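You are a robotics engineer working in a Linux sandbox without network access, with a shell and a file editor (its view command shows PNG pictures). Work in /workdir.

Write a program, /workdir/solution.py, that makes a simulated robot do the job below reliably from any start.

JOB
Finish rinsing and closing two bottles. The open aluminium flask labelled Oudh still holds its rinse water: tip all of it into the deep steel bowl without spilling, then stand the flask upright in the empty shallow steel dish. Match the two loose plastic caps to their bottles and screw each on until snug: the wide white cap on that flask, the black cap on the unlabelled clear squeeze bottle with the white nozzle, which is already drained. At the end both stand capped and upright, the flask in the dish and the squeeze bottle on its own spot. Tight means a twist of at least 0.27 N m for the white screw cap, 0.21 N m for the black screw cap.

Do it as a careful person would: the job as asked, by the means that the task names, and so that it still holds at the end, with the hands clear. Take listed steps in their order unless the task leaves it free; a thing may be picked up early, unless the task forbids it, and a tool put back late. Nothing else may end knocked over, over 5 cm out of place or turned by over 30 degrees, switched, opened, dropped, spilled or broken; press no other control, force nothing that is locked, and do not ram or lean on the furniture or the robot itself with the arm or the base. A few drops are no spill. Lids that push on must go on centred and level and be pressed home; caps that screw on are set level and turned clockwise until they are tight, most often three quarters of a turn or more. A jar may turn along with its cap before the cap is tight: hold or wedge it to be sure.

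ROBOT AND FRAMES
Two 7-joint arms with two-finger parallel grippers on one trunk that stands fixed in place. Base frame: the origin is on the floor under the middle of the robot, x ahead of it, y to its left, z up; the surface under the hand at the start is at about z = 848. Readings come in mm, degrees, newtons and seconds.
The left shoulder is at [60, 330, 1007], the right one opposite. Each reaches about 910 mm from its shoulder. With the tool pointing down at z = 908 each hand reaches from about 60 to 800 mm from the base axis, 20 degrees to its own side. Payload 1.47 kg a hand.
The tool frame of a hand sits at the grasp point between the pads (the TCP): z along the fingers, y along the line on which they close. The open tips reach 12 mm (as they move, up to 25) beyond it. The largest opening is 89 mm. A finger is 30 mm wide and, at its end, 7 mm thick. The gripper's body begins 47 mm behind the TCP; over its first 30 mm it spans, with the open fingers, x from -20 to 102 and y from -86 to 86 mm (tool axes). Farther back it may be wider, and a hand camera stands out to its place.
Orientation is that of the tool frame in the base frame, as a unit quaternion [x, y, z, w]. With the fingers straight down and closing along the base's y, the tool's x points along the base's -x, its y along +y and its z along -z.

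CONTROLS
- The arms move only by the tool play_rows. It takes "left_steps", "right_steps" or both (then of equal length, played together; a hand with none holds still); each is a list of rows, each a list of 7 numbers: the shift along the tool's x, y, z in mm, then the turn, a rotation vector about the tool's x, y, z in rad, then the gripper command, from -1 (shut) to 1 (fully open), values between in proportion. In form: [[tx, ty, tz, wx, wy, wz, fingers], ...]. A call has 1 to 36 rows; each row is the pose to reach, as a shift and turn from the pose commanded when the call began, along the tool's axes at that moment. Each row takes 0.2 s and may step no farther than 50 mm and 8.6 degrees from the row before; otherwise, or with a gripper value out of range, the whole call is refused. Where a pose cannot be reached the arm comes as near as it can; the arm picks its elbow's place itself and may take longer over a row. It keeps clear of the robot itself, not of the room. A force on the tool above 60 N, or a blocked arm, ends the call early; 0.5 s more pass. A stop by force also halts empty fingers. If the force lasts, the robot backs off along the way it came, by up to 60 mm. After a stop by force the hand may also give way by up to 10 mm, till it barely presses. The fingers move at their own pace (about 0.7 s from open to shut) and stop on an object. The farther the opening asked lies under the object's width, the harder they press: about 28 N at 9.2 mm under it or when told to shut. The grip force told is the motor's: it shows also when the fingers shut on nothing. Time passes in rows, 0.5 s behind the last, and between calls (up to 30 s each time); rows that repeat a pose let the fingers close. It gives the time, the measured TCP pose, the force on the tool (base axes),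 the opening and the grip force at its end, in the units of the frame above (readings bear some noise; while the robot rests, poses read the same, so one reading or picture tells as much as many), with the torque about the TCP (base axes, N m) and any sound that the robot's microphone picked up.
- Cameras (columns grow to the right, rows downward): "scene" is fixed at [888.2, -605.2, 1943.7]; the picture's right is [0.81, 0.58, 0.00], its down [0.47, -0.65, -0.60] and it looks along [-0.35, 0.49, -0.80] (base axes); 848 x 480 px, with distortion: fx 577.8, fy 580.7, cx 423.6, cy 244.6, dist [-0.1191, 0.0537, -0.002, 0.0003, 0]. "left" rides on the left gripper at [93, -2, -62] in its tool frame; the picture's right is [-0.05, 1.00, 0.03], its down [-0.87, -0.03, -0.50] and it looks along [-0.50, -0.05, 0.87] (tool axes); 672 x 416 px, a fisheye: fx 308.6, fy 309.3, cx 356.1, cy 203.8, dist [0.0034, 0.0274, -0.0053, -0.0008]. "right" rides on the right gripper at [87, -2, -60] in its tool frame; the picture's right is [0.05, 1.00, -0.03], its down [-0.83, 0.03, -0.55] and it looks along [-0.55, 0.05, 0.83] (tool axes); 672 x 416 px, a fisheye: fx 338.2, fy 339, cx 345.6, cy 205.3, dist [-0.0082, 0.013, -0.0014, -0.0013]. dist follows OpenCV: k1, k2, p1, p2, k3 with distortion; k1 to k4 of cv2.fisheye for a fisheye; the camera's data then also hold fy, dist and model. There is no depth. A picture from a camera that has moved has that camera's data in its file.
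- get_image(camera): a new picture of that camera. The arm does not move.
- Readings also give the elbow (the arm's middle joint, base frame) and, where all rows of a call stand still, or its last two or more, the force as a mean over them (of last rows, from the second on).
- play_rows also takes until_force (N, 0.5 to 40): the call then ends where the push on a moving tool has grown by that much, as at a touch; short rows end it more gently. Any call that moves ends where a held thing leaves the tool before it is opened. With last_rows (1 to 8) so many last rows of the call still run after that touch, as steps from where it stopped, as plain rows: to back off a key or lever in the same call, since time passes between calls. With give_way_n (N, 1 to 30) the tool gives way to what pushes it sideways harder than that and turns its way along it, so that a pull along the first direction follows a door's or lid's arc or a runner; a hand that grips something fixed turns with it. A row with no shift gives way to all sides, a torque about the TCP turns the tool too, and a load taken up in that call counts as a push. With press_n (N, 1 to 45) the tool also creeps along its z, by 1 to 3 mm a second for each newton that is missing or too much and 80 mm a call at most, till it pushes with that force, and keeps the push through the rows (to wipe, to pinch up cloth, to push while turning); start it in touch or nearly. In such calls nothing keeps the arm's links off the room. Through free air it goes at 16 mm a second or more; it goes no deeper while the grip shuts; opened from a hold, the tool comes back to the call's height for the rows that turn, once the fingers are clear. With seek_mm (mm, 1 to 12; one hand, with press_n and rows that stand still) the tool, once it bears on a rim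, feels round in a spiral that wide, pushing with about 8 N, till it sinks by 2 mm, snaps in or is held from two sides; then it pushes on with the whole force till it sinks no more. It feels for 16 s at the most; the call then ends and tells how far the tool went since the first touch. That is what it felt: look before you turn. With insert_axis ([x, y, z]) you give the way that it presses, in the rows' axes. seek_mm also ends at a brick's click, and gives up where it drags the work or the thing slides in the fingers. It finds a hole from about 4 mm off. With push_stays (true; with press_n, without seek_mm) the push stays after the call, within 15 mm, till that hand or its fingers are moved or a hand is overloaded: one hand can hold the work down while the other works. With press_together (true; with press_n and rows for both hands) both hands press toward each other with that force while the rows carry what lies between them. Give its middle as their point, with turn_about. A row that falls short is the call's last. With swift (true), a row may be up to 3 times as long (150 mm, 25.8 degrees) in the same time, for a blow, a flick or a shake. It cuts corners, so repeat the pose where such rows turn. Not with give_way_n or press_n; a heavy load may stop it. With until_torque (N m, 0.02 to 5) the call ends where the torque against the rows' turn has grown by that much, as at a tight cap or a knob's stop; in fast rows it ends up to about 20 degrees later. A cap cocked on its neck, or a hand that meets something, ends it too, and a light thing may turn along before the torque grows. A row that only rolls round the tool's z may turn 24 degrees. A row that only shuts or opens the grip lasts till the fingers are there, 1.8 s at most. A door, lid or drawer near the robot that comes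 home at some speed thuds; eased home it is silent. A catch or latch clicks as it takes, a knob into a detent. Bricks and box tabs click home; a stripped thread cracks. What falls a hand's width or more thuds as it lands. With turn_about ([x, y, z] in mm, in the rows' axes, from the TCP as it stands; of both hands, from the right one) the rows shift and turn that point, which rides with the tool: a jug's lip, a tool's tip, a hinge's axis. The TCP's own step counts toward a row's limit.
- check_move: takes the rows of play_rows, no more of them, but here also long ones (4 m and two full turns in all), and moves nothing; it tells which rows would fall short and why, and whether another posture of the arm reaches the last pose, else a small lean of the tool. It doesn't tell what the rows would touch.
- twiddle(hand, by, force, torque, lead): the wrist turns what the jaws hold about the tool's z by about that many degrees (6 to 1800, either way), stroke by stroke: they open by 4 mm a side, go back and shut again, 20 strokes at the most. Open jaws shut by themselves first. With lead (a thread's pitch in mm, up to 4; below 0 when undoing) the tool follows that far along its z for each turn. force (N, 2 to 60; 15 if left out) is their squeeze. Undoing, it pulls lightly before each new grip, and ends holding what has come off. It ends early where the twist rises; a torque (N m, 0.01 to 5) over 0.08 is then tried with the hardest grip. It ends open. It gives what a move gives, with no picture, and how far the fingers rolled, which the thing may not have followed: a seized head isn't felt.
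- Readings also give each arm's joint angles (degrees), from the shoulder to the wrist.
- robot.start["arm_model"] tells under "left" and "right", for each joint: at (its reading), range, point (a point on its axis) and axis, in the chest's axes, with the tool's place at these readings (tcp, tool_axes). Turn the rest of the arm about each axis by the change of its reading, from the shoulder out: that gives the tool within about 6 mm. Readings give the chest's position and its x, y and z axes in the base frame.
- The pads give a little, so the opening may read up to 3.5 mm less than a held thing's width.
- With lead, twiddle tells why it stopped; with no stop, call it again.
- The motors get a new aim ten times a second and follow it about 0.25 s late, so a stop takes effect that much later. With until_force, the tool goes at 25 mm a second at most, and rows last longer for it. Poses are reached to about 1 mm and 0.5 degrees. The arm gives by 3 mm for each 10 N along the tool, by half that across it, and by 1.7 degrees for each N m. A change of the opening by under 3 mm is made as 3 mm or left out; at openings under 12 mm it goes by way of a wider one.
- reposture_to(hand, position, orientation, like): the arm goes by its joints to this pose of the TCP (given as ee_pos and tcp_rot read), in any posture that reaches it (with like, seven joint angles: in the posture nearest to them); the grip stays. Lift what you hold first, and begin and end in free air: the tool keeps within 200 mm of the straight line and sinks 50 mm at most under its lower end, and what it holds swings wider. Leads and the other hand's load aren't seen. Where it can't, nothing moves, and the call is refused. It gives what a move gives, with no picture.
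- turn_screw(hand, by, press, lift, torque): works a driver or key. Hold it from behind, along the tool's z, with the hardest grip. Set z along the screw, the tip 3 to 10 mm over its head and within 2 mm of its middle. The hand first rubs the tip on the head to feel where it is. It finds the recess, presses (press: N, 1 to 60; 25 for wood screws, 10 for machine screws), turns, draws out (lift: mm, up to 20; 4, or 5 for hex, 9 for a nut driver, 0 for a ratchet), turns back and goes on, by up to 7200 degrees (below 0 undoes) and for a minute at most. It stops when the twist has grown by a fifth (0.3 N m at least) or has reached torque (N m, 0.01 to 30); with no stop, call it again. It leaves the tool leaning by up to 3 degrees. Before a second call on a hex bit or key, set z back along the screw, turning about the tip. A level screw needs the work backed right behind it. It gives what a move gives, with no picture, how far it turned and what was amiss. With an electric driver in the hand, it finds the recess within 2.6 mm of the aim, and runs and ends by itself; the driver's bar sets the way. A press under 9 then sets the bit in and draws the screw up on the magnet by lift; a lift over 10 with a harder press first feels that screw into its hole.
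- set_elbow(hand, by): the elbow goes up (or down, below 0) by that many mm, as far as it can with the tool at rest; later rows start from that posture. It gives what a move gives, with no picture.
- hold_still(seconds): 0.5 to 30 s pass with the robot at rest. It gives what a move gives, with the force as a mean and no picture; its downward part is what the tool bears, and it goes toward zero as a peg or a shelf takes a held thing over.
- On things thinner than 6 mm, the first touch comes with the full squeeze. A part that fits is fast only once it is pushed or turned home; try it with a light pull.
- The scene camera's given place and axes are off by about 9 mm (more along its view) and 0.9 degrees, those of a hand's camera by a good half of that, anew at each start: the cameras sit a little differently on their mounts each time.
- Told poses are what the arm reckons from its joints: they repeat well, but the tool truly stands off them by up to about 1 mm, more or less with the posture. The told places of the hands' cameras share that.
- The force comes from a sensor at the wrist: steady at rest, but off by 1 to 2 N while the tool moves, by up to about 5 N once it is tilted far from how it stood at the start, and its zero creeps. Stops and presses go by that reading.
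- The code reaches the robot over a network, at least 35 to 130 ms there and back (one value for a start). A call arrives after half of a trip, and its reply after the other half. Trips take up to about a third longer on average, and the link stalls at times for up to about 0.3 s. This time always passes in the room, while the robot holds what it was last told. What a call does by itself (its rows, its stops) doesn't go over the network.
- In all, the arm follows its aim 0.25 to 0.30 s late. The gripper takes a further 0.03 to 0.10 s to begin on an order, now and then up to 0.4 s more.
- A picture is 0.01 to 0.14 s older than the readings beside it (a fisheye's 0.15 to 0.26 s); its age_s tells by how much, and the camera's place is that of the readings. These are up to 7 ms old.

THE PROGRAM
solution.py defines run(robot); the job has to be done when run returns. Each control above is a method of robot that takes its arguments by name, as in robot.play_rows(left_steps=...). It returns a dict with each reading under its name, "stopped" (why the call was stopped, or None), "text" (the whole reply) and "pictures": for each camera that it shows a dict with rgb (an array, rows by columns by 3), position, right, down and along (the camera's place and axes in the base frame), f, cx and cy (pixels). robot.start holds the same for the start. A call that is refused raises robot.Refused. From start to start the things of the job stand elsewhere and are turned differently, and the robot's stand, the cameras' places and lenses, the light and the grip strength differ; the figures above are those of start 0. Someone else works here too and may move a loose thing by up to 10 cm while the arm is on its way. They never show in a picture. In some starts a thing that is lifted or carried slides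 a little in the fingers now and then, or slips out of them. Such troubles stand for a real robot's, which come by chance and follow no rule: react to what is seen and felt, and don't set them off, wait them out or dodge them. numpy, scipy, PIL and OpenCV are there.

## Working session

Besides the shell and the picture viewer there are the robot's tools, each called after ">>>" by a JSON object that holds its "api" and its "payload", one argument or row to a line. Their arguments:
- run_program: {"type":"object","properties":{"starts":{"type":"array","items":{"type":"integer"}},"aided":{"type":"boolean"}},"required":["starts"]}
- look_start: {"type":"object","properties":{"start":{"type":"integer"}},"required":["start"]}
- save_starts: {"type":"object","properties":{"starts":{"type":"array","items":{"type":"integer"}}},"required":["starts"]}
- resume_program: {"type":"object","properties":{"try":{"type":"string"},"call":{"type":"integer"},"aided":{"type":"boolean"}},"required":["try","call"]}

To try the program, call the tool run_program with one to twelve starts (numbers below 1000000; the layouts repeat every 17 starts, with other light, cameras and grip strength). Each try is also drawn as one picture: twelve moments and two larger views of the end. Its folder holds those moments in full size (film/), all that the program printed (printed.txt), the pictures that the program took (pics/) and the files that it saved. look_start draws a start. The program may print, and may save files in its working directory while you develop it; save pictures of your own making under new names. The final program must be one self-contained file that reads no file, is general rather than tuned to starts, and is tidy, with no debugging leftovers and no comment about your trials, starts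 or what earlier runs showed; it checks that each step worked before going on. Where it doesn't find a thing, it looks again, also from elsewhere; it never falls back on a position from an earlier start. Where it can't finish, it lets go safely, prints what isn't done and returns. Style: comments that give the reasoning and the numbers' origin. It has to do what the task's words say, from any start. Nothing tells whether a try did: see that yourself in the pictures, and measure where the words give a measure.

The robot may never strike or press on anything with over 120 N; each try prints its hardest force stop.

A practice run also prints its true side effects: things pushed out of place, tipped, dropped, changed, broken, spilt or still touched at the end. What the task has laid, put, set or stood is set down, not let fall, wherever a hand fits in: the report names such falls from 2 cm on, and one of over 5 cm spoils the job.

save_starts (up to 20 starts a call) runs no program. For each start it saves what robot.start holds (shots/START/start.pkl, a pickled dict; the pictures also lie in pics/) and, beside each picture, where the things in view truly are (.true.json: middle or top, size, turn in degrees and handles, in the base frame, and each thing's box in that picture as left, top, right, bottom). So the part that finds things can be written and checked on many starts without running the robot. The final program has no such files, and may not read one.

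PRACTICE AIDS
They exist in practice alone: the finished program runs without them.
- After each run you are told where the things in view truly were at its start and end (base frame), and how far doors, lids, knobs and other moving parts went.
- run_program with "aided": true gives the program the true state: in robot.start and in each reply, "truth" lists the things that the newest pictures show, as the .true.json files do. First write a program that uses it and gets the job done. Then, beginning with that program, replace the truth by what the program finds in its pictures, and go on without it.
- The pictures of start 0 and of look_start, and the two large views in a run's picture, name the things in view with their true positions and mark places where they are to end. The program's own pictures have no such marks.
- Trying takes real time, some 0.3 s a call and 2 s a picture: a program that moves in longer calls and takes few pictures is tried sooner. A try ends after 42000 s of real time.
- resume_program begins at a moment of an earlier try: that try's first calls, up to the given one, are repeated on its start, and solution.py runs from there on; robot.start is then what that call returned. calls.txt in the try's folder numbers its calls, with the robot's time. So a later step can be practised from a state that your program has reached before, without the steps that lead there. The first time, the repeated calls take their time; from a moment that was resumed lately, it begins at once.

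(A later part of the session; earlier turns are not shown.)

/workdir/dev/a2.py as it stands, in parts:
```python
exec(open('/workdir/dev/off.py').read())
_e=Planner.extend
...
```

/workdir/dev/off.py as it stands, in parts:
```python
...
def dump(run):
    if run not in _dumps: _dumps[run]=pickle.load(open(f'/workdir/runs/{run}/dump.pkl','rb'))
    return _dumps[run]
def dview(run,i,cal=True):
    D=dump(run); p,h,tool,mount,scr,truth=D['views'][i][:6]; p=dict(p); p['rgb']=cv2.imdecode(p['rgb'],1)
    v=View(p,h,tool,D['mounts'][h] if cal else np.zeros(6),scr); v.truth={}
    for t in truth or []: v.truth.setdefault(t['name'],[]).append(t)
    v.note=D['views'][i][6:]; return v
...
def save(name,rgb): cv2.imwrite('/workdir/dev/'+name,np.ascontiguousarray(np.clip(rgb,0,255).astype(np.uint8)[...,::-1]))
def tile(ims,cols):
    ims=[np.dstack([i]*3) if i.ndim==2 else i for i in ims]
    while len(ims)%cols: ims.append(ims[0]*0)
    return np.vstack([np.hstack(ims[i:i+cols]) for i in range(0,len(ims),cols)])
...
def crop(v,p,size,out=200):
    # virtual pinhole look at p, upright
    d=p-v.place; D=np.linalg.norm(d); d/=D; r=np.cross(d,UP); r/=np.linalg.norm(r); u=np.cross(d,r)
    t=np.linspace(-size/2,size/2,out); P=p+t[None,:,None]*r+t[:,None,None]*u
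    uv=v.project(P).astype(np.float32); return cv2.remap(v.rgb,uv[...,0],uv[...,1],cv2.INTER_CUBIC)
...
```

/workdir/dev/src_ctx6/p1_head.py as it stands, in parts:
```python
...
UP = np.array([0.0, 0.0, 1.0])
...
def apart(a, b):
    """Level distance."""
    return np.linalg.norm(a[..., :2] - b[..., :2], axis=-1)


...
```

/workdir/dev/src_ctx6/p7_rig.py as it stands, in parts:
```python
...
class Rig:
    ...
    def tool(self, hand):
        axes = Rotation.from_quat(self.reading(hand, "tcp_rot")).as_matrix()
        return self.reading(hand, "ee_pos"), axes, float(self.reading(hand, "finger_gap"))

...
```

```bash
cd /workdir; cat src/p7*; sed -n 1,230p src/p8*
```

```text
class Trouble(Exception):
    """Something is not as planned: the hands are cleared, and the step is planned anew."""


PARKED = {hand: pose_at((300, 400 * SIDE[hand], 1150), 0, 0) for hand in HANDS}

# Speeds as millimetres and degrees a row.
BRISK, CAREFUL, POURING, FEELING = (30, 7), (14, 4), (10, 2.2), (1.5, 1)


class Rig:
    """The robot's controls in terms of poses; every move is checked against the readings."""

    def __init__(self, robot):
        self.robot, self.state = robot, robot.start
        self.arms = {hand: Arm(robot.start, hand) for hand in HANDS}
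        self.mounts = dict.fromkeys(HANDS, np.zeros(6))
        self.openings = dict.fromkeys(HANDS, OPEN)
        self.poses = dict.fromkeys(HANDS)
        # Rows count from the TCP and axes last commanded, which a contact may leave some millimetres off the readings.
        self.aims = {hand: self.tool(hand)[:2] for hand in HANDS}
        self.held = dict.fromkeys(HANDS)

    def call(self, control, **arguments):
        try:
            reply = getattr(self.robot, control)(**arguments)
        except self.robot.Refused as refusal:
            raise Trouble(f"{control} was refused: {refusal}") from None
        if "left_ee_pos" in reply:
            self.state = reply
        return reply

    def reading(self, hand, name):
        return np.array(self.state[f"{hand}_{name}"], float)

    def joints(self, hand):
        return np.radians(self.reading(hand, "joint angles"))

    def tool(self, hand):
        axes = Rotation.from_quat(self.reading(hand, "tcp_rot")).as_matrix()
        return self.reading(hand, "ee_pos"), axes, float(self.reading(hand, "finger_gap"))

    def body(self, hand):
        middles, radii = self.arms[hand].balls(self.joints(hand)[None], hand_balls(self.tool(hand)[2]))
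        return middles[0], radii

    def view(self, hand):
        # A picture is up to 0.26 s older than the readings, so the arm has to be at rest for that long.
        self.call("hold_still", seconds=0.5)
        picture = self.call("get_image", camera=hand)["pictures"][hand]
        return View(picture, hand, self.tool(hand), self.mounts[hand], self.body(OTHER[hand]))

    def steps(self, hand, rows, openings=None):
        """The argument for these shifts and turns, with the fingers at these openings or as they were last told."""
        openings = np.full(len(rows), self.openings[hand]) if openings is None else openings
        return {f"{hand}_steps": np.c_[rows, np.clip(2 * openings / OPEN - 1, -1, 1)].tolist()}

    def rows_to(self, hand, poses):
        tcp, axes = self.aims[hand]
        return np.hstack([(poses[:, :3] - tcp) @ axes, Rotation.from_matrix(axes.T @ tool_axes(poses)).as_rotvec()])

    def rests(self, hand, poses):
        """How far the hand is from each of these poses; a hundredth of a radian counts as a millimetre."""
        tcp, axes, _ = self.tool(hand)
        return np.hypot(np.linalg.norm(poses[:, :3] - tcp, axis=1), 100 * Rotation.from_matrix(axes.T @ tool_axes(poses)).magnitude())

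    def adopt(self, hand, pose):
        """Take the readings for the hand's aim and pose, with this pose's pitch and tilt."""
        tcp, axes, _ = self.tool(hand)
        pose = np.r_[tcp, pose[3:]]
        self.poses[hand] = turned(pose, Rotation.from_matrix(axes @ tool_axes(pose).T).as_rotvec(degrees=True)[2])
        self.aims[hand] = tcp, axes

    def play(self, hand, poses, **options):
        """Play one row for each pose, make sure that the load is still there, and tell why they were stopped, if they were."""
        stopped = self.call("play_rows", **self.steps(hand, self.rows_to(hand, poses)), **options)["stopped"]
        tcp, _, gap = self.tool(hand)
        rests = self.rests(hand, poses)
        if stopped or rests[-1] > 8 or "seek_mm" in options:
            self.adopt(hand, poses[rests.argmin()])
        else:
            pose = np.r_[poses[-1, :2], tcp[2] if "press_n" in options else poses[-1, 2], poses[-1, 3:]]
            self.poses[hand], self.aims[hand] = pose, (pose[:3].copy(), tool_axes(pose))
        name = self.held[hand]
        if name and abs(gap - KINDS[name].width) > 3:
            self.held[hand] = None
            raise Trouble(f"the {hand} hand does not hold the {name}: its opening reads {gap:.0f} mm")
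        return stopped

    def fingers(self, hand, opening, holding=None):
        if self.openings[hand] == 0 < opening:
            # Pads that spring open from a hard grip can fling a light thing aside, so the squeeze is eased off first.
            self.call("play_rows", **self.steps(hand, np.zeros((6, 6)), self.tool(hand)[2] + np.repeat([-4, 0, 4], 2)))
        self.openings[hand], self.held[hand] = opening, holding
        self.play(hand, np.tile(self.poses[hand], (3, 1)))

    def can_reach(self, hand, poses):
        return "fall short" not in self.call("check_move", **self.steps(hand, self.rows_to(hand, poses)))["text"]

    def move(self, hand, poses, speed, **options):
        """Go through these poses, easing in and out. With a force to feel for, tell whether it was met."""
        poses = np.vstack([self.poses[hand], poses])
        fine = np.vstack([poses[0]] + [between(a, b, 10) for a, b in zip(poses, poses[1:])])
        attitudes = Rotation.from_matrix(tool_axes(fine))
        lengths = np.maximum(np.linalg.norm(np.diff(fine[:, :3], axis=0), axis=1) / speed[0],
                             np.degrees((attitudes[1:] * attitudes[:-1].inv()).magnitude()) / speed[1])
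        marks = np.r_[0, np.cumsum(lengths + 1e-6)]
        # A call takes 36 rows, and easing adds two.
        calls = math.ceil(marks[-1] / 34)
        count = math.ceil(marks[-1] / calls) + 2
        progress = np.cumsum(np.minimum.reduce([np.arange(1, count + 1), np.arange(count, 0, -1), np.full(count, 3)]))
        for number in range(calls):
            at = (number + progress / progress[-1]) * marks[-1] / calls
            part = np.stack([np.interp(at, marks, column) for column in fine.T], 1)
            stopped = self.play(hand, part, **options)
            if stopped and options:
                return True
            if stopped or self.rests(hand, part)[-1] > 7:
                raise Trouble(f"the {hand} hand did not arrive: {stopped or 'it fell short'}")
        return False

    def travel(self, hand, pose, joints=None):
        """Go by the joints from one pose at travel height to another."""
        if joints is None:
            postures = self.arms[hand].postures(pose[None])[0]
            joints = postures[np.argmin(self.arms[hand].strain(postures) + np.abs(postures[:, 4]))]
        orientation = Rotation.from_matrix(tool_axes(pose)).as_quat()
        reply = self.call("reposture_to", hand=hand, position=pose[:3].tolist(), orientation=orientation.tolist(),
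                          like=np.degrees(joints).tolist())
        if reply["stopped"] or self.rests(hand, pose[None])[0] > 7:
            tcp, axes, _ = self.tool(hand)
            toward, tilt, swing = Rotation.from_matrix(axes * (1, -1, -1)).as_euler("ZYZ", degrees=True)
            self.poses[hand], self.aims[hand] = pose_at(tcp, toward + swing, 0, tilt, swing), (tcp, axes)
            raise Trouble(f"the {hand} arm did not arrive: {reply['stopped'] or 'it fell short'}")
        self.poses[hand], self.aims[hand] = pose.copy(), (pose[:3].copy(), tool_axes(pose))

    def park(self, hand):
        if np.linalg.norm(self.reading(hand, "ee_pos") - PARKED[hand][:3]) > 5:
            self.travel(hand, PARKED[hand])
        if self.openings[hand] != OPEN:
            self.fingers(hand, OPEN)


# The left hand's looks over the work area (x, y, z, azimuth, pitch); the right hand's are their mirror images.
SURVEY = ((430, 170, 1060, -90, 20), (380, 60, 1060, 0, 35), (520, 120, 1080, -20, 65), (730, 90, 1060, -25, 40),
          (600, 80, 1060, 60, 20), (640, 230, 1060, -80, 45), (720, 390, 1060, -10, 15), (470, 440, 1080, -25, 50))


class Job:
    """What is known of the things, how far the job has come, and its steps."""

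    def __init__(self, robot):
        self.rig = Rig(robot)
        self.terrain, self.surveys = None, 0
        self.feet = {}  # where each thing stands, or last stood; a cap that is on its bottle has none
        self.tops = dict.fromkeys(KINDS, UP)  # where each thing's top points
        self.offsets = {}  # for each hand, as in Way
        self.emptied = self.dished = False
        self.screwed = {}  # for each bottle that has its cap on, the degrees by which that was turned
        self.tight = set()
        self.spot, self.bottle_turn = None, 0  # where the squeeze bottle was first gripped, and its turn since

    def planner(self):
        bodies = {hand: self.rig.body(hand) for hand in HANDS}
        return Planner(self.rig.arms, self.terrain, dict(self.feet), bodies, self.fallen(), self.bottle_turn)

    def fallen(self):
        return {name: top for name, top in self.tops.items() if top[2] < 1}

    def here(self, hand):
        """The way that begins where the hand is."""
        return Way(hand, self.rig.poses[hand], self.rig.joints(hand), offset=self.offsets.get(hand))

    @staticmethod
    def best(ways, purpose):
        if not ways:
            raise Trouble(f"there is no free way to {purpose}")
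        return ways[0]

    def guise(self, name):
        return f"capped {name}" if name in self.screwed else name

    def home(self, bottle):
        if bottle == "flask":
            return self.feet["dish"] + DISH_FLOOR * UP
        return self.feet[bottle] if self.spot is None else self.spot

    def at_home(self, bottle):
        # The dish's floor leaves the flask 12 mm of play.
        return bottle in self.feet.keys() - self.fallen() and np.linalg.norm(self.feet[bottle] - self.home(bottle)) < 9

    def survey(self):
        """Look over the whole work area with both hands, and find everything anew."""
        rig = self.rig
        # Further surveys look from other places, and from higher up, since the flask may then stand on the block.
        change = (-20, 0, 30, 8 * (-1) ** self.surveys, 0) if self.surveys else 0
        self.surveys += 1
        views = [rig.view(hand) for hand in HANDS]
        rig.park("right")
        for hand in HANDS:
            for x, y, z, azimuth, pitch in np.add(SURVEY, change):
                rig.travel(hand, pose_at((x, SIDE[hand] * y, z), SIDE[hand] * azimuth, pitch))
                views.append(rig.view(hand))
            rig.park(hand)
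        rig.mounts, cloth_z, misfit = calibrate(views)
        # Views that are well calibrated agree to 0.3 mm.
        if misfit > 1.5:
            raise Trouble("the pictures do not agree with each other")
        room, feet = Room(views, cloth_z), {}
        for name in ["dish", "bowl", *CAP_OF] + [cap for bottle, cap in CAP_OF.items() if bottle not in self.screwed]:
            feet[name] = self.find(name, views, room, feet)
        mark_glassware(views, room)
        self.feet, self.terrain = feet, Terrain(room, feet)

    def find(self, name, views, room, found):
        """A thing's foot, wherever in both arms' reach it stands."""
        # The clear bottle may leave no trace in the height map.
        likely = room.table if name == "bottle" else ndimage.binary_dilation(room.rises > 0, iterations=6)
        cells = room.grid.at(room.ground)[room.block | likely]
        cells = cells[np.abs(cells[:, 1]) < 450]
        for vessel in found.keys() & {"dish", "bowl"}:
            cells[apart(cells, found[vessel]) < 35, 2] += DISH_FLOOR
        if self.terrain:
            # The other dishes and the stock bottles with their black caps look much like things of the job.
            cells = cells[self.terrain.clutter(cells + 0.7 * KINDS[name].tiers[-1][1] * UP) > 8]

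        def merit(candidate):
            foot, clearness = candidate
            if name in self.feet:
                return clearness - apart(foot, self.feet[name]) / 2000
            return clearness - (speckle(views, foot) if name == "dish" else 0)

        foot, clearness = max(search(views, EDGES[self.guise(name)], cells), key=merit)
        # A thing that is there shows with 0.5 to 0.9, anything else in reach with 0.35 at the most.
        standing, outlines, top = clearness > 0.42, LYING_EDGES.get(self.guise(name)), UP
        if name in CAP_OF.values() or name in CAP_OF and not standing:
            # A cap on its side also fits as a standing one, only less well.
            places = cells[apart(cells, foot) < 14] if standing else cells[::3]
            place, along, lying = search_lying(views, outlines, KINDS[name], places)
            if lying > (refine(views, outlines, foot)[1] + 0.03 if standing else 0.38):
                foot, top = place, along
        if top[2] and not standing:
            raise Trouble(f"the {name} is not to be seen anywhere")
        # From this far, the two ends of a cap look alike.
        self.tops[name] = -top if name not in CAP_OF and top @ self.tops[name] < 0 else top
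        return foot

    def has_moved(self, name, view, tolerance=0):
        """Look for a thing where it was. If it is farther off than the tolerance, its place is put right."""
        edges, top = EDGES[self.guise(name)], self.tops[name]
        around = self.feet[name] + Grid(3, (-120, -120), (121, 121)).at(0).reshape(-1, 3)
        if top[2]:
            foot, clearness = refine([view], edges, self.feet[name])
            if clearness < 0.45 or apart(foot, self.feet[name]) > 4:
                elsewhere, there = search([view], edges, around)[0]
                if there > max(clearness + 0.1, 0.4):
                    foot, clearness = elsewhere, there
        else:
            near = around[apart(around, self.feet[name]) < 25]
            foot, top, clearness = search_lying([view], LYING_EDGES[self.guise(name)], KINDS[name], near, [bearing(top)])
        if clearness < 0.28:
            raise Trouble(f"the {name} is not to be seen near where it was")
        self.tops[name] = cap_top(view, KINDS[name], foot, top) if name in CAP_OF.values() else top
        moved = apart(foot, self.feet[name]) > tolerance
        if moved:
            self.feet[name] = foot
        return moved

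    def has_slid(self, hand):
        """Look at the held thing. If it has slid in the fingers, pose and offset are made to tell how it now sits."""
        rig, way, view = self.rig, self.here(hand), self.rig.view(hand)
        edges, up = HELD_EDGES[self.guise(rig.held[hand])], load_axes(way.pose)[:, 2]
        foot, lean, clearness = slide_seen(view, edges, way.foot(), up)
        pose = way.pose.copy()
        pose[[PITCH, TILT]] -= lean
        known, seen = np.array([way.foot(), foot]) + edges[:, 2].max() * np.array([up, load_axes(pose)[:, 2]]) - view.place
        ratio = seen @ known / (known @ known)
        # The fit of the top itself scatters by up to 3.5 mm across the line of sight, and by a tenth of it along.
        slid = clearness > 0.42 and math.hypot(np.linalg.norm(seen - ratio * known) / 3.5, (ratio - 1) / 0.1) > 1
        if slid:
            rig.poses[hand], self.offsets[hand] = pose, (foot - pose[:3]) @ load_axes(pose)
        return slid

    def post_lookout(self, names, way=None):
        """Have a hand look at these things, from where it is out of the other's way. Tells which hand."""
        planner, hands = self.planner(), HANDS
        if way:
            planner = planner.beside(way.hand, np.vstack([joints[::-3] for _, _, joints in way.legs]), OPEN)
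            hands = [OTHER[way.hand]]
        rims = [self.feet[name] + radius * heading(np.arange(0, 360, 45)) + top * UP
                for name in names for radius, top in KINDS[name].tiers[:1]]
        lookout = self.best(planner.lookouts(hands, np.vstack(rims)), f"look at the {names[0]}")
        self.rig.travel(lookout.hand, lookout.pose, lookout.joints)
        return lookout.hand

    def approach(self, way, name):
        rig, hand = self.rig, way.hand
        rig.travel(hand, way.leg("approach")[-1], way.postures("approach")[-1])
        rig.fingers(hand, opening_for(name))
        rig.move(hand, close_view(way.leg("grip")[0]), BRISK)

    def take(self, way, name):
        """Go down to a thing, look at it once more, and grip it."""
        rig, hand, grip, foot, top = self.rig, way.hand, way.leg("grip")[0], self.feet[name], self.tops[name]
        self.approach(way, name)
        self.has_moved(name, rig.view(hand))
        target = shifted(grip, self.feet[name] - foot)
        if apart(target, grip) > 10:
            raise Trouble(f"the {name} stands {apart(target, grip):.0f} mm from where it was")
        if self.tops[name] @ top < 0:
            raise Trouble(f"the {name} is the other way round")
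        if name == "bottle":
            self.spot = self.home(name)
        if name in CAP_OF:
            if rig.move(hand, target, CAREFUL, until_force=6):
                raise Trouble(f"the fingers met something on their way round the {name}")
        else:
            # The fingertips feel for the ground, so that they get as much of the low cap as they can.
            rig.move(hand, shifted(target, 30 * UP), CAREFUL)
            if not self.touch_down(hand, target, 7) or rig.poses[hand][2] > target[2] + 7:
                raise Trouble(f"the fingers did not come down beside the {name}")
            rig.move(hand, shifted(rig.poses[hand], 3 * UP), CAREFUL)
        rig.fingers(hand, 0, holding=name)
        # The jaws centre the thing between them.
        self.offsets[hand] = (self.feet[name] - rig.reading(hand, "ee_pos")) @ load_axes(grip) * (1, 0, 1)

    def touch_down(self, hand, target, margin):
        """Go down to a pose, slowly from this far above it, and up to 15 mm beyond. Tells whether something was felt."""
        return (self.rig.move(hand, shifted(target, margin * UP), CAREFUL, until_force=5)
                or self.rig.move(hand, shifted(target, -15 * UP), FEELING, until_force=3))

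    def carry(self, hand, plan, watched=None):
        """Take the held thing over its goal; the way is planned anew when it slides or the watched goal is moved."""
        rig, name = self.rig, self.rig.held[hand]
        for _ in range(8):
            way = self.best(plan(self.planner(), [self.here(hand)]), f"carry the {name}")
            rig.move(hand, way.leg("lift"), CAREFUL)
            if self.has_slid(hand):
                continue
            rig.move(hand, way.leg("cross"), CAREFUL)
            if name == "bottle":
                self.bottle_turn += rig.poses[hand][AZIMUTH] - way.leg("lift")[-1, AZIMUTH]
            if not self.has_slid(hand) and not (watched and self.has_moved(watched, rig.view(OTHER[hand]), 7)):
                return way
        raise Trouble(f"the {name} does not keep still in the fingers")

    def let_go(self, hand, name):
        """Open the hand, take it off the thing, and see that the thing stands."""
        rig = self.rig
        ways = self.planner().leave([self.here(hand)], name)
        rig.fingers(hand, opening_for(name))
        rig.move(hand, close_view(rig.poses[hand]), CAREFUL)
        self.has_moved(name, rig.view(hand))
        rig.move(hand, self.best(ways, f"leave the {name}").pose, BRISK)

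    def put(self, hand, foot=None):
        """Carry the held thing to a foot, or else into the dish, and let go when it is felt to stand there."""
        name = self.rig.held[hand]

        def goal():
            return self.home("flask") if foot is None else foot

        for _ in range(3):
            self.carry(hand, lambda planner, ways: planner.place(ways, name, goal()), "dish" if foot is None else None)
            # A touch at the wrong height means a slide, or the dish's rim, which stands 13 mm over its floor.
            if self.touch_down(hand, self.here(hand).holding_at(goal()), 25) and abs((self.here(hand).foot() - goal())[2]) < 7:
                self.feet[name] = goal()
                self.let_go(hand, name)
                return
        raise Trouble(f"the {name} does not come to stand")
```

```bash
cd /workdir; sed -n 231,470p src/p8*; cat dev/dbg.py; cat dev/stage.py; cat dev/off.py; cat dev/sub.py dev/lg.sh dev/tr.sh
```

```text
    def park(self):
        for hand in HANDS:
            self.rig.park(hand)

    def shift(self, name, foot=None):
        """Stand a thing on another foot, or else in the dish."""
        way = self.best(self.planner().shift(name, self.home("flask") if foot is None else foot), f"move the {name}")
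        if foot is None:
            self.post_lookout(["dish"], way)
        self.take(way, name)
        self.put(way.hand, foot)
        self.park()

    def turn_over(self, name):
        """Bring a fallen thing a step nearer to standing."""
        rig, planner, top = self.rig, self.planner(), self.tops[name]
        choices = [(way, spot) for spot in planner.free_spots(name, 3) for way in planner.righting(name, spot)]
        way, spot = self.best(sorted(choices, key=lambda choice: choice[0].cost), f"stand the {name} up")
        self.take(way, name)
        rig.move(way.hand, way.leg("lift"), CAREFUL)
        rig.move(way.hand, way.leg("cross"), CAREFUL)
        if not self.touch_down(way.hand, way.leg("lower")[-1], 25):
            raise Trouble(f"the {name} does not come to rest")
        self.feet[name], self.tops[name] = spot, way.carried(top, way.pose)
        self.let_go(way.hand, name)
        self.park()

    def bring_home(self, bottle):
        for _ in range(3):
            if not self.at_home(bottle):
                self.shift(bottle, None if bottle == "flask" else self.home(bottle))
        if not self.at_home(bottle):
            raise Trouble(f"the {bottle} stands off its place")

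    def pour(self, hand):
        """Tip the held flask out over the bowl and set it upright again. Tells whether it was tipped far enough."""
        rig = self.rig
        way = self.carry(hand, lambda planner, ways: planner.place(planner.pour(ways), "flask", self.home("flask")), "bowl")
        tip = np.vstack([rig.poses[hand], way.leg("tip")])
        if not rig.can_reach(hand, tip[1:]):
            raise Trouble("the arm cannot tip the flask that way")
        try:
            rig.move(hand, tip[1:5], CAREFUL)
            rig.move(hand, tip[5:], POURING)
            rig.call("hold_still", seconds=4)
        finally:
            rig.move(hand, tip[rig.rests(hand, tip).argmin()::-1], CAREFUL)
        self.has_slid(hand)
        # The tilt has 15 degrees to spare, which a slide in the fingers may have used up.
        return abs(rig.poses[hand][TILT] - tip[0, TILT]) < 12

    def empty_flask(self):
        planner = self.planner()
        ways = planner.place(planner.pour(planner.grips(HANDS, "flask", SIDE_PITCHES)), "flask", self.home("flask"))
        way = self.best(ways, "empty the flask")
        lookout = self.post_lookout(["bowl", "dish"], way)
        self.take(way, "flask")
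        if self.has_moved("bowl", self.rig.view(lookout), 10):
            raise Trouble("the bowl has been moved")
        self.emptied = self.pour(way.hand) or self.pour(way.hand)
        if not self.emptied:
            raise Trouble("the flask keeps turning in the fingers")
        self.put(way.hand)
        self.park()

    def seat_cap(self, hand, bottle):
        """Set the held cap on the neck and feel it down to where the thread begins."""
        rig, seat = self.rig, self.feet[bottle] + KINDS[bottle].seat * UP
        for _ in range(3):
            self.carry(hand, lambda planner, ways: planner.screw(ways, bottle))
            if not self.touch_down(hand, self.here(hand).holding_at(seat), 28):
                continue
            # A plain push comes first, since feeling round with a cap that has slipped on would drag the bottle.
            for rows, seek in ((8, {}), (2, {"seek_mm": 4}), (2, {"seek_mm": 4}), (2, {"seek_mm": 7})):
                # A cap that rests on the lip or on the nozzle's shoulder is 7 mm or more too high.
                if self.here(hand).foot()[2] > seat[2] + 4:
                    rig.play(hand, np.tile(rig.poses[hand], (rows, 1)), press_n=8, **seek)
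            if abs(self.here(hand).foot()[2] - seat[2]) <= 4:
                self.feet[bottle] = np.r_[self.here(hand).foot()[:2], self.feet[bottle][2]]
                self.screwed[bottle] = 0
                del self.feet[CAP_OF[bottle]]
                return
            # Only in free air does the hand show where the seeking has left its aim.
            rig.play(hand, between(rig.poses[hand], shifted(rig.poses[hand], 20 * UP), 5))
            rig.adopt(hand, rig.poses[hand])
        raise Trouble(f"the cap does not go onto the {bottle}")

    def twist(self, hand):
        return float(self.rig.call("hold_still", seconds=0.5)[f"{hand}_ft_torque"][2])

    def wring(self, hand, zero, goal):
        """Turn on in small steps, reading the twist at rest, until it reaches the goal. Tells the highest reading."""
        twists = [0]
        while len(twists) <= 6 and twists[-1] < goal:
            # Both arms and their pads together give by 3 degrees for each N m.
            self.rig.play(hand, np.tile(turned(self.rig.poses[hand], -3 * (goal + 0.1 - twists[-1])), (2, 1)))
            twists.append(self.twist(hand) - zero)
        return max(twists)

    def tighten(self, hand, bottle):
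        """Screw a cap on, stroke by stroke, until it stands more than the twist asked."""
        rig, cap = self.rig, CAP_OF[bottle]
        width, tight = KINDS[cap].width, KINDS[cap].tight
        first = pose_at(self.feet[bottle] + (KINDS[bottle].seat + fingertip(width)) * UP, rig.poses[hand][AZIMUTH], 0)
        firm = 0
        for _ in range(18):
            rig.fingers(hand, width + 10)
            rig.move(hand, first, BRISK)
            zero, unloaded = self.twist(hand), rig.reading(hand, "wrist_force")
            rig.fingers(hand, 0, holding=cap)
            # Jaws that close off the cap's axis are pulled toward it; both arms together give by 0.5 mm a newton.
            first[:2] += 0.5 * (rig.reading(hand, "wrist_force") - unloaded)[:2].clip(-4, 4)
            # A light push makes the thread catch; from then on it draws the cap down by 0.7 mm a stroke.
            push = {"press_n": 4} if self.screwed[bottle] < 120 else {}
            stopped = rig.move(hand, shifted(turned(first, -STROKE), -0.7 * UP), CAREFUL, until_torque=1.15 * tight, **push)
            twist = self.wring(hand, zero, 1.6 * tight) if stopped else self.twist(hand) - zero
            stroke = first[AZIMUTH] - rig.poses[hand][AZIMUTH]
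            if twist > tight and self.screwed[bottle] + stroke < 180:
                # No thread is that short: the cap sits cocked, and turning it back lets it drop into place.
                rig.move(hand, first, CAREFUL)
                continue
            self.screwed[bottle] += stroke
            # Pads that grip badly slip on the cap soon after it is tight; then three readings have to agree.
            firm += twist > 1.15 * tight
            if twist >= 1.6 * tight or firm == 3:
                print(f"The {cap} is tight: {twist:.2f} N m after {self.screwed[bottle]:.0f} degrees.")
                self.tight.add(bottle)
                return
        raise Trouble(f"the {cap} does not get tight")

    def close(self, bottle):
        """Screw a bottle's cap on while the other hand holds it, if need be at a place that both hands reach."""
        rig, cap = self.rig, CAP_OF[bottle]
        for name, foot in self.planner().arrangement(bottle).items():
            self.shift(name, foot)
        _, hold, fetch = self.planner().closing_here(bottle)
        if not hold:
            raise Trouble(f"there is no place where both hands can close the {bottle}")
        self.take(hold, bottle)
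        self.feet[bottle] = self.here(hold.hand).foot()
        hand = fetch.hand
        if bottle in self.screwed:
            self.approach(fetch, cap)
        else:
            self.take(fetch, cap)
            self.seat_cap(hand, bottle)
        self.tighten(hand, bottle)
        rig.fingers(hand, KINDS[cap].width + 10)
        way = self.best(self.planner().with_cap(bottle).leave([self.here(hand)], cap), f"leave the {cap}")
        rig.move(hand, way.leg("leave"), BRISK)
        rig.park(hand)
        self.let_go(hold.hand, bottle)
        self.park()

    def inspect(self, bottle):
        hand = self.post_lookout([bottle])
        moved = self.has_moved(bottle, self.rig.view(hand), 10)
        self.park()
        if moved:
            raise Trouble(f"the {bottle} no longer stands in its place")

    def work(self):
        """Do, in the task's order, whatever is still to do."""
        if not self.emptied:
            self.empty_flask()
        if not self.dished:
            self.bring_home("flask")
            self.dished = True
        for bottle in CAP_OF:
            if bottle not in self.tight:
                self.close(bottle)
            self.bring_home(bottle)
        for bottle in CAP_OF:
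            self.inspect(bottle)

    def undone(self):
        return (["the flask is not emptied"] * (not self.emptied)
                + [f"the {CAP_OF[bottle]} is not tight on the {bottle}" for bottle in CAP_OF if bottle not in self.tight]
                + [f"the {bottle} is not in its place" for bottle in CAP_OF if not self.at_home(bottle)])

    def put_aside(self, hand):
        """Stand a thing that is being carried where it stood before, or on a free spot."""
        name = self.rig.held[hand]
        if name in self.feet and apart(self.here(hand).foot(), self.feet[name]) > 8:
            planner = self.planner()
            spots = [foot for foot in [self.feet[name], *planner.free_spots(name, 3)] if planner.place([self.here(hand)], name, foot)]
            self.put(hand, self.best(spots, f"put the {name} down"))

    def unload(self, hand):
        """If the fingers are still shut on something, open them only when it rests on what is under it."""
        rig = self.rig
        rig.held[hand], gap = None, rig.tool(hand)[2]
        if rig.openings[hand] == 0 and gap > 8:
            with contextlib.suppress(Trouble):
                drop = rig.poses[hand][2] - self.terrain.room.table_z
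                rig.move(hand, shifted(rig.poses[hand], -drop * UP), FEELING, until_force=3)
            rig.fingers(hand, min(gap + 24, OPEN))

    def rise(self, hand):
        """Take the empty hand straight up off the things, then on to travel height, where the arm reaches less far."""
        rig, pose = self.rig, self.rig.poses[hand]
        if self.terrain and pose[2] < self.terrain.travel_z - 20:
            height, inward = self.terrain.travel_z - pose[2], heading(bearing(rig.arms[hand].shoulder - pose[:3]))
            back = np.clip(apart(rig.arms[hand].shoulder, pose) - 600, 0, 150)
            rig.move(hand, [shifted(pose, min(height, 130) * UP), shifted(pose, height * UP + back * inward)], CAREFUL)

    def clear_hands(self):
        """Put down what is held and park both arms, the higher hand first."""
        rig = self.rig
        for hand in sorted(HANDS, key=lambda hand: -rig.reading(hand, "ee_pos")[2]):
            for step in (self.put_aside, self.unload, self.rise, rig.park):
                with contextlib.suppress(Trouble):
                    step(hand)


def run(robot):
    job = Job(robot)
    for _ in range(12):
        try:
            job.survey()
            if job.fallen():
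                job.turn_over(next(iter(job.fallen())))
                continue
            job.work()
            print("Done: the flask is emptied, and both bottles stand capped in their places.")
            return
        except Exception as trouble:
            # Pictures on which a fit breaks down are met like any other trouble: by looking again.
            print(f"Trouble: {trouble}.")
            job.clear_hands()
    print(f"Not done: {'; '.join(job.undone() or ['the bottles could not be seen to stand in their places'])}.")


# ---- development only ----
import pickle, traceback, time as _time
np.set_printoptions(precision=1, suppress=True, linewidth=220)
_log = open("log.txt", "w"); _views = []; _stack = []
def L(*a): print(*a, file=_log, flush=True)
_call = Rig.call
def _c(self, control, **k):
    try: r = _call(self, control, **k)
    except Trouble as e: L("   REFUSED", control, e); raise
    self.n = getattr(self, "n", 0) + 1
    h = k.get("hand") or k.get("camera") or ("left" if "left_steps" in k else "right" if "right_steps" in k else getattr(self, "lasthand", "left")); self.lasthand = h
    if control == "check_move": L("   ", self.n, "check", r["text"][:200]); return r
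    if control == "get_image":
        for t in r.get("truth", []):
            if t["name"] in ("aluminium flask", "white screw cap", "black screw cap", "plain plastic bottle", "steel wash bowl", "steel drip dish"):
                key = (t["centre"], t.get("tilt"), t.get("yaw")); seen = self.__dict__.setdefault("seen", {}).setdefault(t["name"], [])
                if not any(np.abs(np.subtract(k[0], key[0])).max() < 1.5 and abs(k[1] - key[1]) < 2 for k in seen): seen.append(key); L("        TRUE", t["name"], t["centre"], "foot", t.get("foot_top_z"), "yaw", t.get("yaw"), "tilt", t.get("tilt"))
        self.truth = r.get("truth"); return r
    if h in HANDS and "left_ee_pos" in r:
        R = Rotation.from_quat(r[h + "_tcp_rot"]).as_matrix()
        extra = {a: b for a, b in r.items() if not a.startswith(("left", "right", "chest", "text", "time", "stopped", "pictures", "truth"))}
        L("   ", self.n, "t%.0f" % r["time"], control[:6], h[0], np.array(r[h + "_ee_pos"]), "yaw %.1f" % (bearing(R[:, 1]) + 90), "F", r[h + "_wrist_force"], "T", r[h + "_ft_torque"], "g", r[h + "_finger_gap"], "q", np.round(r[h + "_joint angles"]).astype(int).tolist(),
          {a: b for a, b in k.items() if not a.endswith("steps") and a not in ("position", "orientation", "like", "hand", "seconds")} or "", (r["stopped"] or "")[:110], extra or "")
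    return r
Rig.call = _c
_vi = View.__init__
def _v(self, picture, hand, tool, mount, screens):
    _vi(self, picture, hand, tool, mount, screens)
    p = dict(picture); p["rgb"] = cv2.imencode(".png", np.asarray(p["rgb"], np.uint8))[1]
    self.number = len(_views); _views.append((p, hand, tool, mount, screens, getattr(_job[0].rig, "truth", None), dict(held=dict(_job[0].rig.held), where=list(_stack), feet=dict(_job[0].feet), tops=dict(_job[0].tops), capped=set(_job[0].screwed), poses=dict(_job[0].rig.poses), offsets=dict(getattr(_job[0], "offsets", getattr(_job[0], "loads", {})))))); L("      view", self.number, hand)
View.__init__ = _v
def _wrap(cls, name):
    f = getattr(cls, name)
    def g(self, *a, **k):
        def s(x):
            if isinstance(x, Way): return f"Way({x.hand} {x.cost:.1f} " + " | ".join(f"{n} {np.round(p[-1]).astype(int).tolist()} q{np.round(np.degrees(j[-1])).astype(int).tolist()}" for n, p, j in x.legs) + ")"
            if isinstance(x, (list, Room, dict)) and name == "find" or callable(x): return "."
            if isinstance(x, View): return f"view{x.number}"
            return str(x)
        L(name, *map(s, a)); _stack.append(name)
        try: r = f(self, *a, **k)
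        finally: _stack.pop()
        if r is not None: L("  ->", name, s(r))
        return r
    setattr(cls, name, g)
for _n, _f in list(vars(Job).items()):
    if callable(_f) and not isinstance(_f, staticmethod) and _n not in ("__init__", "planner", "here", "guise", "home", "at_home", "twist", "park", "fallen"): _wrap(Job, _n)
_wrap(Planner, "arrangement")
_refine = refine
def refine(views, edges, foot, *a, **k):
    r = _refine(views, edges, foot, *a, **k)
    if len(views) < 4 or r[1] > 0.4: L("        refine", [n for n, e in EDGES.items() if e is edges], foot, "->", r[0], "%.2f" % r[1])
    return r
_sl = search_lying
def search_lying(*a, **k):
    r = _sl(*a, **k); L("        lying", r[0], "%.0f %.2f" % (bearing(r[1]), r[2])); return r
_slide = slide_seen
def slide_seen(view, edges, foot, up):
    r = _slide(view, edges, foot, up); L("        slide", (r[0] - foot) @ view.tool[1], r[1], "%.2f" % r[2]); return r
_ti = Trouble.__init__
def _t(self, text): _ti(self, text); L("TROUBLE", text)
Trouble.__init__ = _t
_job = []; _ji = Job.__init__
def _j(self, robot): _job.append(self); _ji(self, robot)
Job.__init__ = _j
_ch = Job.clear_hands
def _c2(self):
    import sys
    if not isinstance(sys.exc_info()[1], Trouble): L(traceback.format_exc()); print("EXCEPTION", traceback.format_exc()[-300:])
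    _ch(self)
Job.clear_hands = _c2
_run = run
def run(robot):
    t = _time.process_time()
    try: _run(robot)
    except Exception: e = traceback.format_exc(); L(e); print(e.strip().splitlines()[-1][-160:])
    finally:
        j = _job[0]; room = None
        if j.terrain: room = {k: v for k, v in j.terrain.room.__dict__.items() if k != "grid"}
        pickle.dump(dict(views=_views, mounts=j.rig.mounts, room=room, feet=j.feet, start={k: v for k, v in robot.start.items() if k != "pictures"}), open("dump.pkl", "wb"))
        import resource; print("robot %.0f s, cpu %.0f s, %d MB" % (j.rig.state["time"], _time.process_time() - t, resource.getrusage(0).ru_maxrss // 1024))

def _run(robot):
    job = Job(robot); job.survey()
    for name in ("white cap", "black cap"):
        job.tops[name] = -UP
        for i in range(3):
            try:
                if name in job.fallen(): job.turn_over(name); print(name, job.feet[name], job.tops[name], len(_views))
            except Exception as e: print("failed", name, repr(e)); job.clear_hands(); job.survey()
    print("survey from", len(_views)); job.survey(); print(job.fallen())
    for name in ("white cap", "black cap"):
        try:
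            P = job.planner(); spots = [s for s in P.free_spots(name, 12) if abs(s[2] - job.feet[name][2]) > 50]
            job.shift(name, spots[0]); print(name, job.feet[name], len(_views))
        except Exception as e: print("failed", name, repr(e)); job.clear_hands()
import sys,glob,json,pickle,time,os; sys.path.insert(0,'/workdir/dev')
import geo
src=''.join(open(f).read() for f in sorted(glob.glob('/workdir/src/p*.py')))
exec(compile(src,'all','exec'))
_dumps={}
def dump(run):
    if run not in _dumps: _dumps[run]=pickle.load(open(f'/workdir/runs/{run}/dump.pkl','rb'))
    return _dumps[run]
def dview(run,i,cal=True):
    D=dump(run); p,h,tool,mount,scr,truth=D['views'][i][:6]; p=dict(p); p['rgb']=cv2.imdecode(p['rgb'],1)
    v=View(p,h,tool,D['mounts'][h] if cal else np.zeros(6),scr); v.truth={}
    for t in truth or []: v.truth.setdefault(t['name'],[]).append(t)
    v.note=D['views'][i][6:]; return v
def droom(run):
    R=Room.__new__(Room); R.__dict__=dict(dump(run)['room']); R.grid=Grid(4); return R
def dplanner(run,feet):
    D=dump(run); arms={h:Arm(D['start'],h) for h in HANDS}
    P=Planner(arms,Terrain(droom(run),feet),feet,{},{})
    for h in HANDS:
        q,_=arms[h].postures(PARKED[h][None]); q=q[np.argmin(np.abs(q[:,4]))]; P=P.beside(h,q[None],89)
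    return P
def save(name,rgb): cv2.imwrite('/workdir/dev/'+name,np.ascontiguousarray(np.clip(rgb,0,255).astype(np.uint8)[...,::-1]))
def tile(ims,cols):
    ims=[np.dstack([i]*3) if i.ndim==2 else i for i in ims]
    while len(ims)%cols: ims.append(ims[0]*0)
    return np.vstack([np.hstack(ims[i:i+cols]) for i in range(0,len(ims),cols)])
np.set_printoptions(precision=2,suppress=True,linewidth=200)
def truths(s):
    T=geo.truth(s%17); f=T['aluminium flask']; b=T['plain plastic bottle']; zt=f['foot_top_z'][0]; a=np.radians(b['yaw']); 
    P=lambda t,z:np.array([*t['centre'][:2],z],float)
    d=dict(flask=P(f,zt),bowl=P(T['steel wash bowl'],zt),dish=P(T['steel drip dish'],zt),bottle=P(b,zt+130))
    d['black']=d['bottle']+turn('z',b['yaw']-97)@[76,-41,0]; d['white']=d['flask']+turn('z',b['yaw']-97)@[-13,92,0]
    return d
def crop(v,p,size,out=200):
    # virtual pinhole look at p, upright
    d=p-v.place; D=np.linalg.norm(d); d/=D; r=np.cross(d,UP); r/=np.linalg.norm(r); u=np.cross(d,r)
    t=np.linspace(-size/2,size/2,out); P=p+t[None,:,None]*r+t[:,None,None]*u
    uv=v.project(P).astype(np.float32); return cv2.remap(v.rgb,uv[...,0],uv[...,1],cv2.INTER_CUBIC)
PARK={h:pose_at([300,SIDE[h]*400,1150],0,0) for h in HANDS}
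def planner(s):
    R=Room.__new__(Room); R.__dict__=pickle.load(open(f'/workdir/dev/room{s}.pkl','rb')); R.grid=Grid(4); st=geo.start(s%17); arms={h:Arm(st,h) for h in HANDS}
    F=pickle.load(open(f'/workdir/dev/found{s}.pkl','rb')); feet={k:np.array(v[0][0] if isinstance(v,list) else v) for k,v in F.items()}
    P=Planner(arms,Terrain(R,feet),feet,{},{})
    for h in HANDS:
        q,_=arms[h].postures(PARK[h][None]); q=q[np.argmin(np.abs(q[:,4]))]; P=P.beside(h,q[None],89)
    return P
def show(w):
    print(' ',w.hand,'cost %.2f'%w.cost,' | '.join(f'{n} {np.round(p[-1]).astype(int).tolist()}' for n,p,j in w.legs)); print('      q',[np.round(np.degrees(j[-1])).astype(int).tolist() for n,p,j in w.legs if n in('grip','tip','lower','stroke')])

def topmap(P,s=None,balls=(),sc=1.0):
    R=P.terrain.room; im=np.zeros(R.block.shape+(3,),np.float32); im[R.table]=(90,70,50); im[R.block]=(170,80,60)
    r=np.where(P.terrain.from_clutter==0,R.rises,0); col=cv2.applyColorMap(np.clip(r*1.3,0,255).astype(np.uint8),cv2.COLORMAP_JET)[...,::-1]
    im[r>0]=col[r>0]; im=cv2.resize(im,None,fx=4*sc,fy=4*sc,interpolation=cv2.INTER_NEAREST)
    px=lambda p:(int((p[1]-R.grid.low[1])*sc),int((p[0]-R.grid.low[0])*sc))
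    for n,f in P.feet.items(): cv2.circle(im,px(f),int(KINDS[n].tiers[0][0]*sc),(255,255,255),1)
    if s is not None:
        for n,t in geo.truth(s%17).items():
            a=np.radians(t.get('yaw',0)); t={'size':[6,6,6],'centre':t.get('top',[0,0]),**t}; c=np.array(t['centre'][:2]); ex=np.array([np.cos(a),np.sin(a)])*t['size'][0]/2; ey=np.array([-np.sin(a),np.cos(a)])*t['size'][1]/2
            if n not in('aluminium flask','steel wash bowl','steel drip dish'): cv2.polylines(im,[np.array([px(c+i*ex+j*ey) for i,j in((1,1),(1,-1),(-1,-1),(-1,1))])],True,(255,0,255),1)
    for (c,r),colr in balls:
        m=np.zeros(im.shape[:2],np.uint8)
        for p,rr in zip(c.reshape(-1,3),np.tile(r,len(c.reshape(-1,3))//len(r))): cv2.circle(m,px(p),int(rr*sc),1,-1)
        im[cv2.morphologyEx(m,cv2.MORPH_GRADIENT,np.ones((2,2)))>0]=colr
    return im[::-1,::-1]

def explain(P,w,name,loadlegs=('cross','tip')):
    for n,poses,J in w.legs:
        arm=P.arms[w.hand]; gap=opening_for(name) if n in('grip','approach','leave') else KINDS[name].width
        c,r=arm.balls(J,hand_balls(gap))
        if n in loadlegs:
            h,sz=np.array(KINDS[name].balls).T; c=np.hstack([c,poses[:,None,:3]+(w.offset+h[:,None]*UP)@load_axes(poses).transpose(0,2,1)]); r=np.r_[r,sz]
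        g=(P.terrain.ground(c)-r); cl=P.terrain.clutter(c)-r
        th={k:min((outside(apart(c,f)-R,c[...,2]-f[2]-t)-r).min() for R,t in KINDS[k].tiers) for k,f in P.feet.items() if k!=name}; k=min(th,key=th.get)
        o,orr=P.bodies[OTHER[w.hand]]; ot=((cdist(c.reshape(-1,3),o)-orr).min(1).reshape(len(c),-1)-r).min()
        print('    %-8s ground %4.0f(b%d) clutter %4.0f(b%d) %s %4.0f other %4.0f strain %.2f'%(n,g.min(),g.min(0).argmin(),cl.min(),cl.min(0).argmin(),k,th[k],ot,arm.strain(J).max()),np.round(poses[-1]).astype(int),np.round(np.degrees(J[-1])).astype(int))
def sub(f,a,b):
    f='/workdir/src/'+f if '/' not in f else f
    s=open(f).read(); assert s.count(a)==1,(f,s.count(a),a); open(f,'w').write(s.replace(a,b))
def cut(f,a,b,new):
    f='/workdir/src/'+f if '/' not in f else f
    s=open(f).read(); i=s.index(a); j=s.index(b,i) if b else len(s); open(f,'w').write(s[:i]+new+s[j:])
#!/bin/bash
# lg.sh run from_pattern|-N count
f=/workdir/runs/$1/log.txt
flt() { grep -v "^regrip\|-> regrip\|^      view [0-9]\|^  File\|^    [a-zA-Z~^ ]*[~^]\|^Traceback" | sed -E 's/  +/ /g; s/, /,/g; s/stopped in //' | cut -c1-${W:-220}; }
if [[ "$2" == -* ]]; then awk '/^Traceback/{exit} 1' $f | flt | tail $2; else awk -v p="$2" '$0 ~ p {f=1} f' $f | flt | head -$3; fi
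#!/bin/bash
# tr.sh run before after : context of each TROUBLE
grep -v "^      view [0-9]\|^has_slid\|-> has_slid False\|^touch_down\|-> carry" /workdir/runs/$1/log.txt | sed -E 's/  +/ /g; s/, /,/g; s/stopped in //; s/ q ?\[[^]]*\]//g' | cut -c1-${W:-190} | grep -B$2 -A$3 "${4:-^TROUBLE}"
```

```bash
cd /workdir; cat > dev/c1.py <<'E'
exec(open('/workdir/dev/off.py').read())
ims=[]
for run in ('033_start3','033_start1'):
    D=dump(run)
    for i,v in enumerate(D['views']):
        n=v[6]
        if n['where'] and n['where'][-1] in('take','let_go'):
            V=dview(run,i)
            name=min(('white cap','black cap'),key=lambda k:apart(n['feet'][k],V.tool[0]))
            print(run,i,n['where'],name,n['feet'][name],n['tops'][name],np.round(n['poses'][V.hand]))
            im=crop(V,n['feet'][name]+12*UP,110,220).copy(); cv2.putText(im,f'{run[-1]}:{i}',(3,15),0,0.5,(255,255,0),1); ims.append(im)
save('m.png',tile(ims,6))
E
python dev/c1.py; cat runs/033_start1/printed.txt; cat runs/033_start3/printed.txt
```

```text
033_start3 18 ['turn_over', 'take'] white cap [ 506.36 -280.84  723.57] [-0. -0. -1.] [ 503. -290.  825. -108.  -32.    0.    0.]
033_start3 19 ['turn_over', 'let_go'] white cap [452.     0.   723.57] [ 0.31 -0.95  0.  ] [426.  82. 876. -72.  58.   0.   0.]
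033_start3 20 ['turn_over', 'take'] white cap [455.    -6.   723.57] [ 0.29 -0.96  0.  ] [458. -16. 825. -73. -32.   0.   0.]
033_start3 21 ['turn_over', 'let_go'] white cap [396.    44.   723.57] [-0.  0.  1.] [ 424.  125.  873. -109.   58.    0.    0.]
033_start3 22 ['turn_over', 'take'] black cap [790.29  59.38 850.87] [-0. -0. -1.] [ 747.  134. 1005.  -60.   58.    0.    0.]
033_start3 23 ['turn_over', 'let_go'] black cap [420.   -40.   723.57] [0.67 0.74 0.  ] [ 413.  -47.  823. -132.  -32.    0.    0.]
033_start3 24 ['turn_over', 'take'] white cap [397.06  46.83 723.57] [-0.  0.  1.] [477.  30. 877. 230.  58.   0.   0.]
033_start3 25 ['turn_over', 'let_go'] black cap [420.   -40.   723.57] [-0.  0.  1.] [413. -48. 823. 230. -32.   0.   0.]
033_start1 18 ['turn_over', 'take'] white cap [749.94 161.17 708.97] [-0. -0. -1.] [747. 163. 809. -36.  12.   0.   0.]
033_start1 19 ['turn_over', 'let_go'] white cap [500.   -68.   837.16] [-0.  0. -1.] [496. -67. 936. -36.  12.   0.   0.]
033_start1 20 ['turn_over', 'take'] white cap [499.63 -68.3  837.16] [-0.  0. -1.] [557.  -4. 991. 228.  58.   0.   0.]
033_start1 21 ['turn_over', 'let_go'] white cap [500.   -68.   837.16] [0.98 0.21 0.  ] [491. -70. 940. 192. -32.   0.   0.]
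033_start1 22 ['turn_over', 'take'] white cap [511.   -48.   837.16] [1.   0.09 0.  ] [521. -47. 939.   5. -32.   0.   0.]
033_start1 41 ['turn_over', 'take'] black cap [ 534.67 -226.89  836.93] [-0. -0. -1.] [ 561. -309.  991.  108.   58.    0.    0.]
033_start1 42 ['turn_over', 'let_go'] black cap [500.   -68.   836.93] [ 0.31 -0.95  0.  ] [497. -59. 938. 108. -32.   0.   0.]
033_start1 43 ['turn_over', 'take'] black cap [516.   -97.   836.93] [ 0.42 -0.91  0.  ] [514. -93. 937. -65.  12.   0.   0.]
033_start1 62 ['turn_over', 'take'] black cap [ 522.   -114.    837.27] [-0.42 -0.91 -0.  ] [ 558.  -36.  991. -115.   58.    0.    0.]
033_start1 63 ['turn_over', 'let_go'] black cap [480.     0.   837.27] [ 0.19 -0.98 -0.  ] [463.  85. 991. -79.  58.   0.   0.]
033_start1 82 ['shift', 'take'] black cap [481.    -1.   836.96] [ 0.16 -0.99  0.  ] [481.  -1. 935.   0.   0.   0.   0.]
white cap [499.6 -68.3 837.2] [-0.  0. -1.] 20
white cap [511.  -48.  837.2] [1.  0.1 0. ] 22
failed white cap Trouble('the white cap is not to be seen near where it was')
black cap [516.  -97.  836.9] [ 0.4 -0.9  0. ] 43
failed black cap Trouble('the black cap stands 19 mm from where it was')
black cap [481.   -2.  837.3] [ 0.2 -1.   0. ] 64
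survey from 64
{'black cap': array([ 0.2, -1. ,  0. ])}
failed white cap Trouble('there is no free way to move the white cap')
failed black cap Trouble('the left hand does not hold the black cap: its opening reads 30 mm')
robot 678 s, cpu 157 s, 344 MB
white cap [455.   -6.  723.6] [ 0.3 -1.   0. ] 20
white cap [397.1  46.8 723.6] [-0.  0.  1.] 22
black cap [422.  -36.  723.6] [0.6 0.8 0. ] 24
black cap [421.4 -37.5 723.6] [-0.  0.  1.] 26
survey from 26
{}
failed white cap IndexError('list index out of range')
EXCEPTION Traceback (most recent call last):
  File "solution.py", line 1795, in _run
    job.shift(name, spots[0]); print(name, job.feet[name], len(_views))
                    ~~~~~^^^
IndexError: list index out of range

failed black cap IndexError('list index out of range')
EXCEPTION Traceback (most recent call last):
  File "solution.py", line 1795, in _run
    job.shift(name, spots[0]); print(name, job.feet[name], len(_views))
                    ~~~~~^^^
IndexError: list index out of range

robot 408 s, cpu 89 s, 313 MB
```

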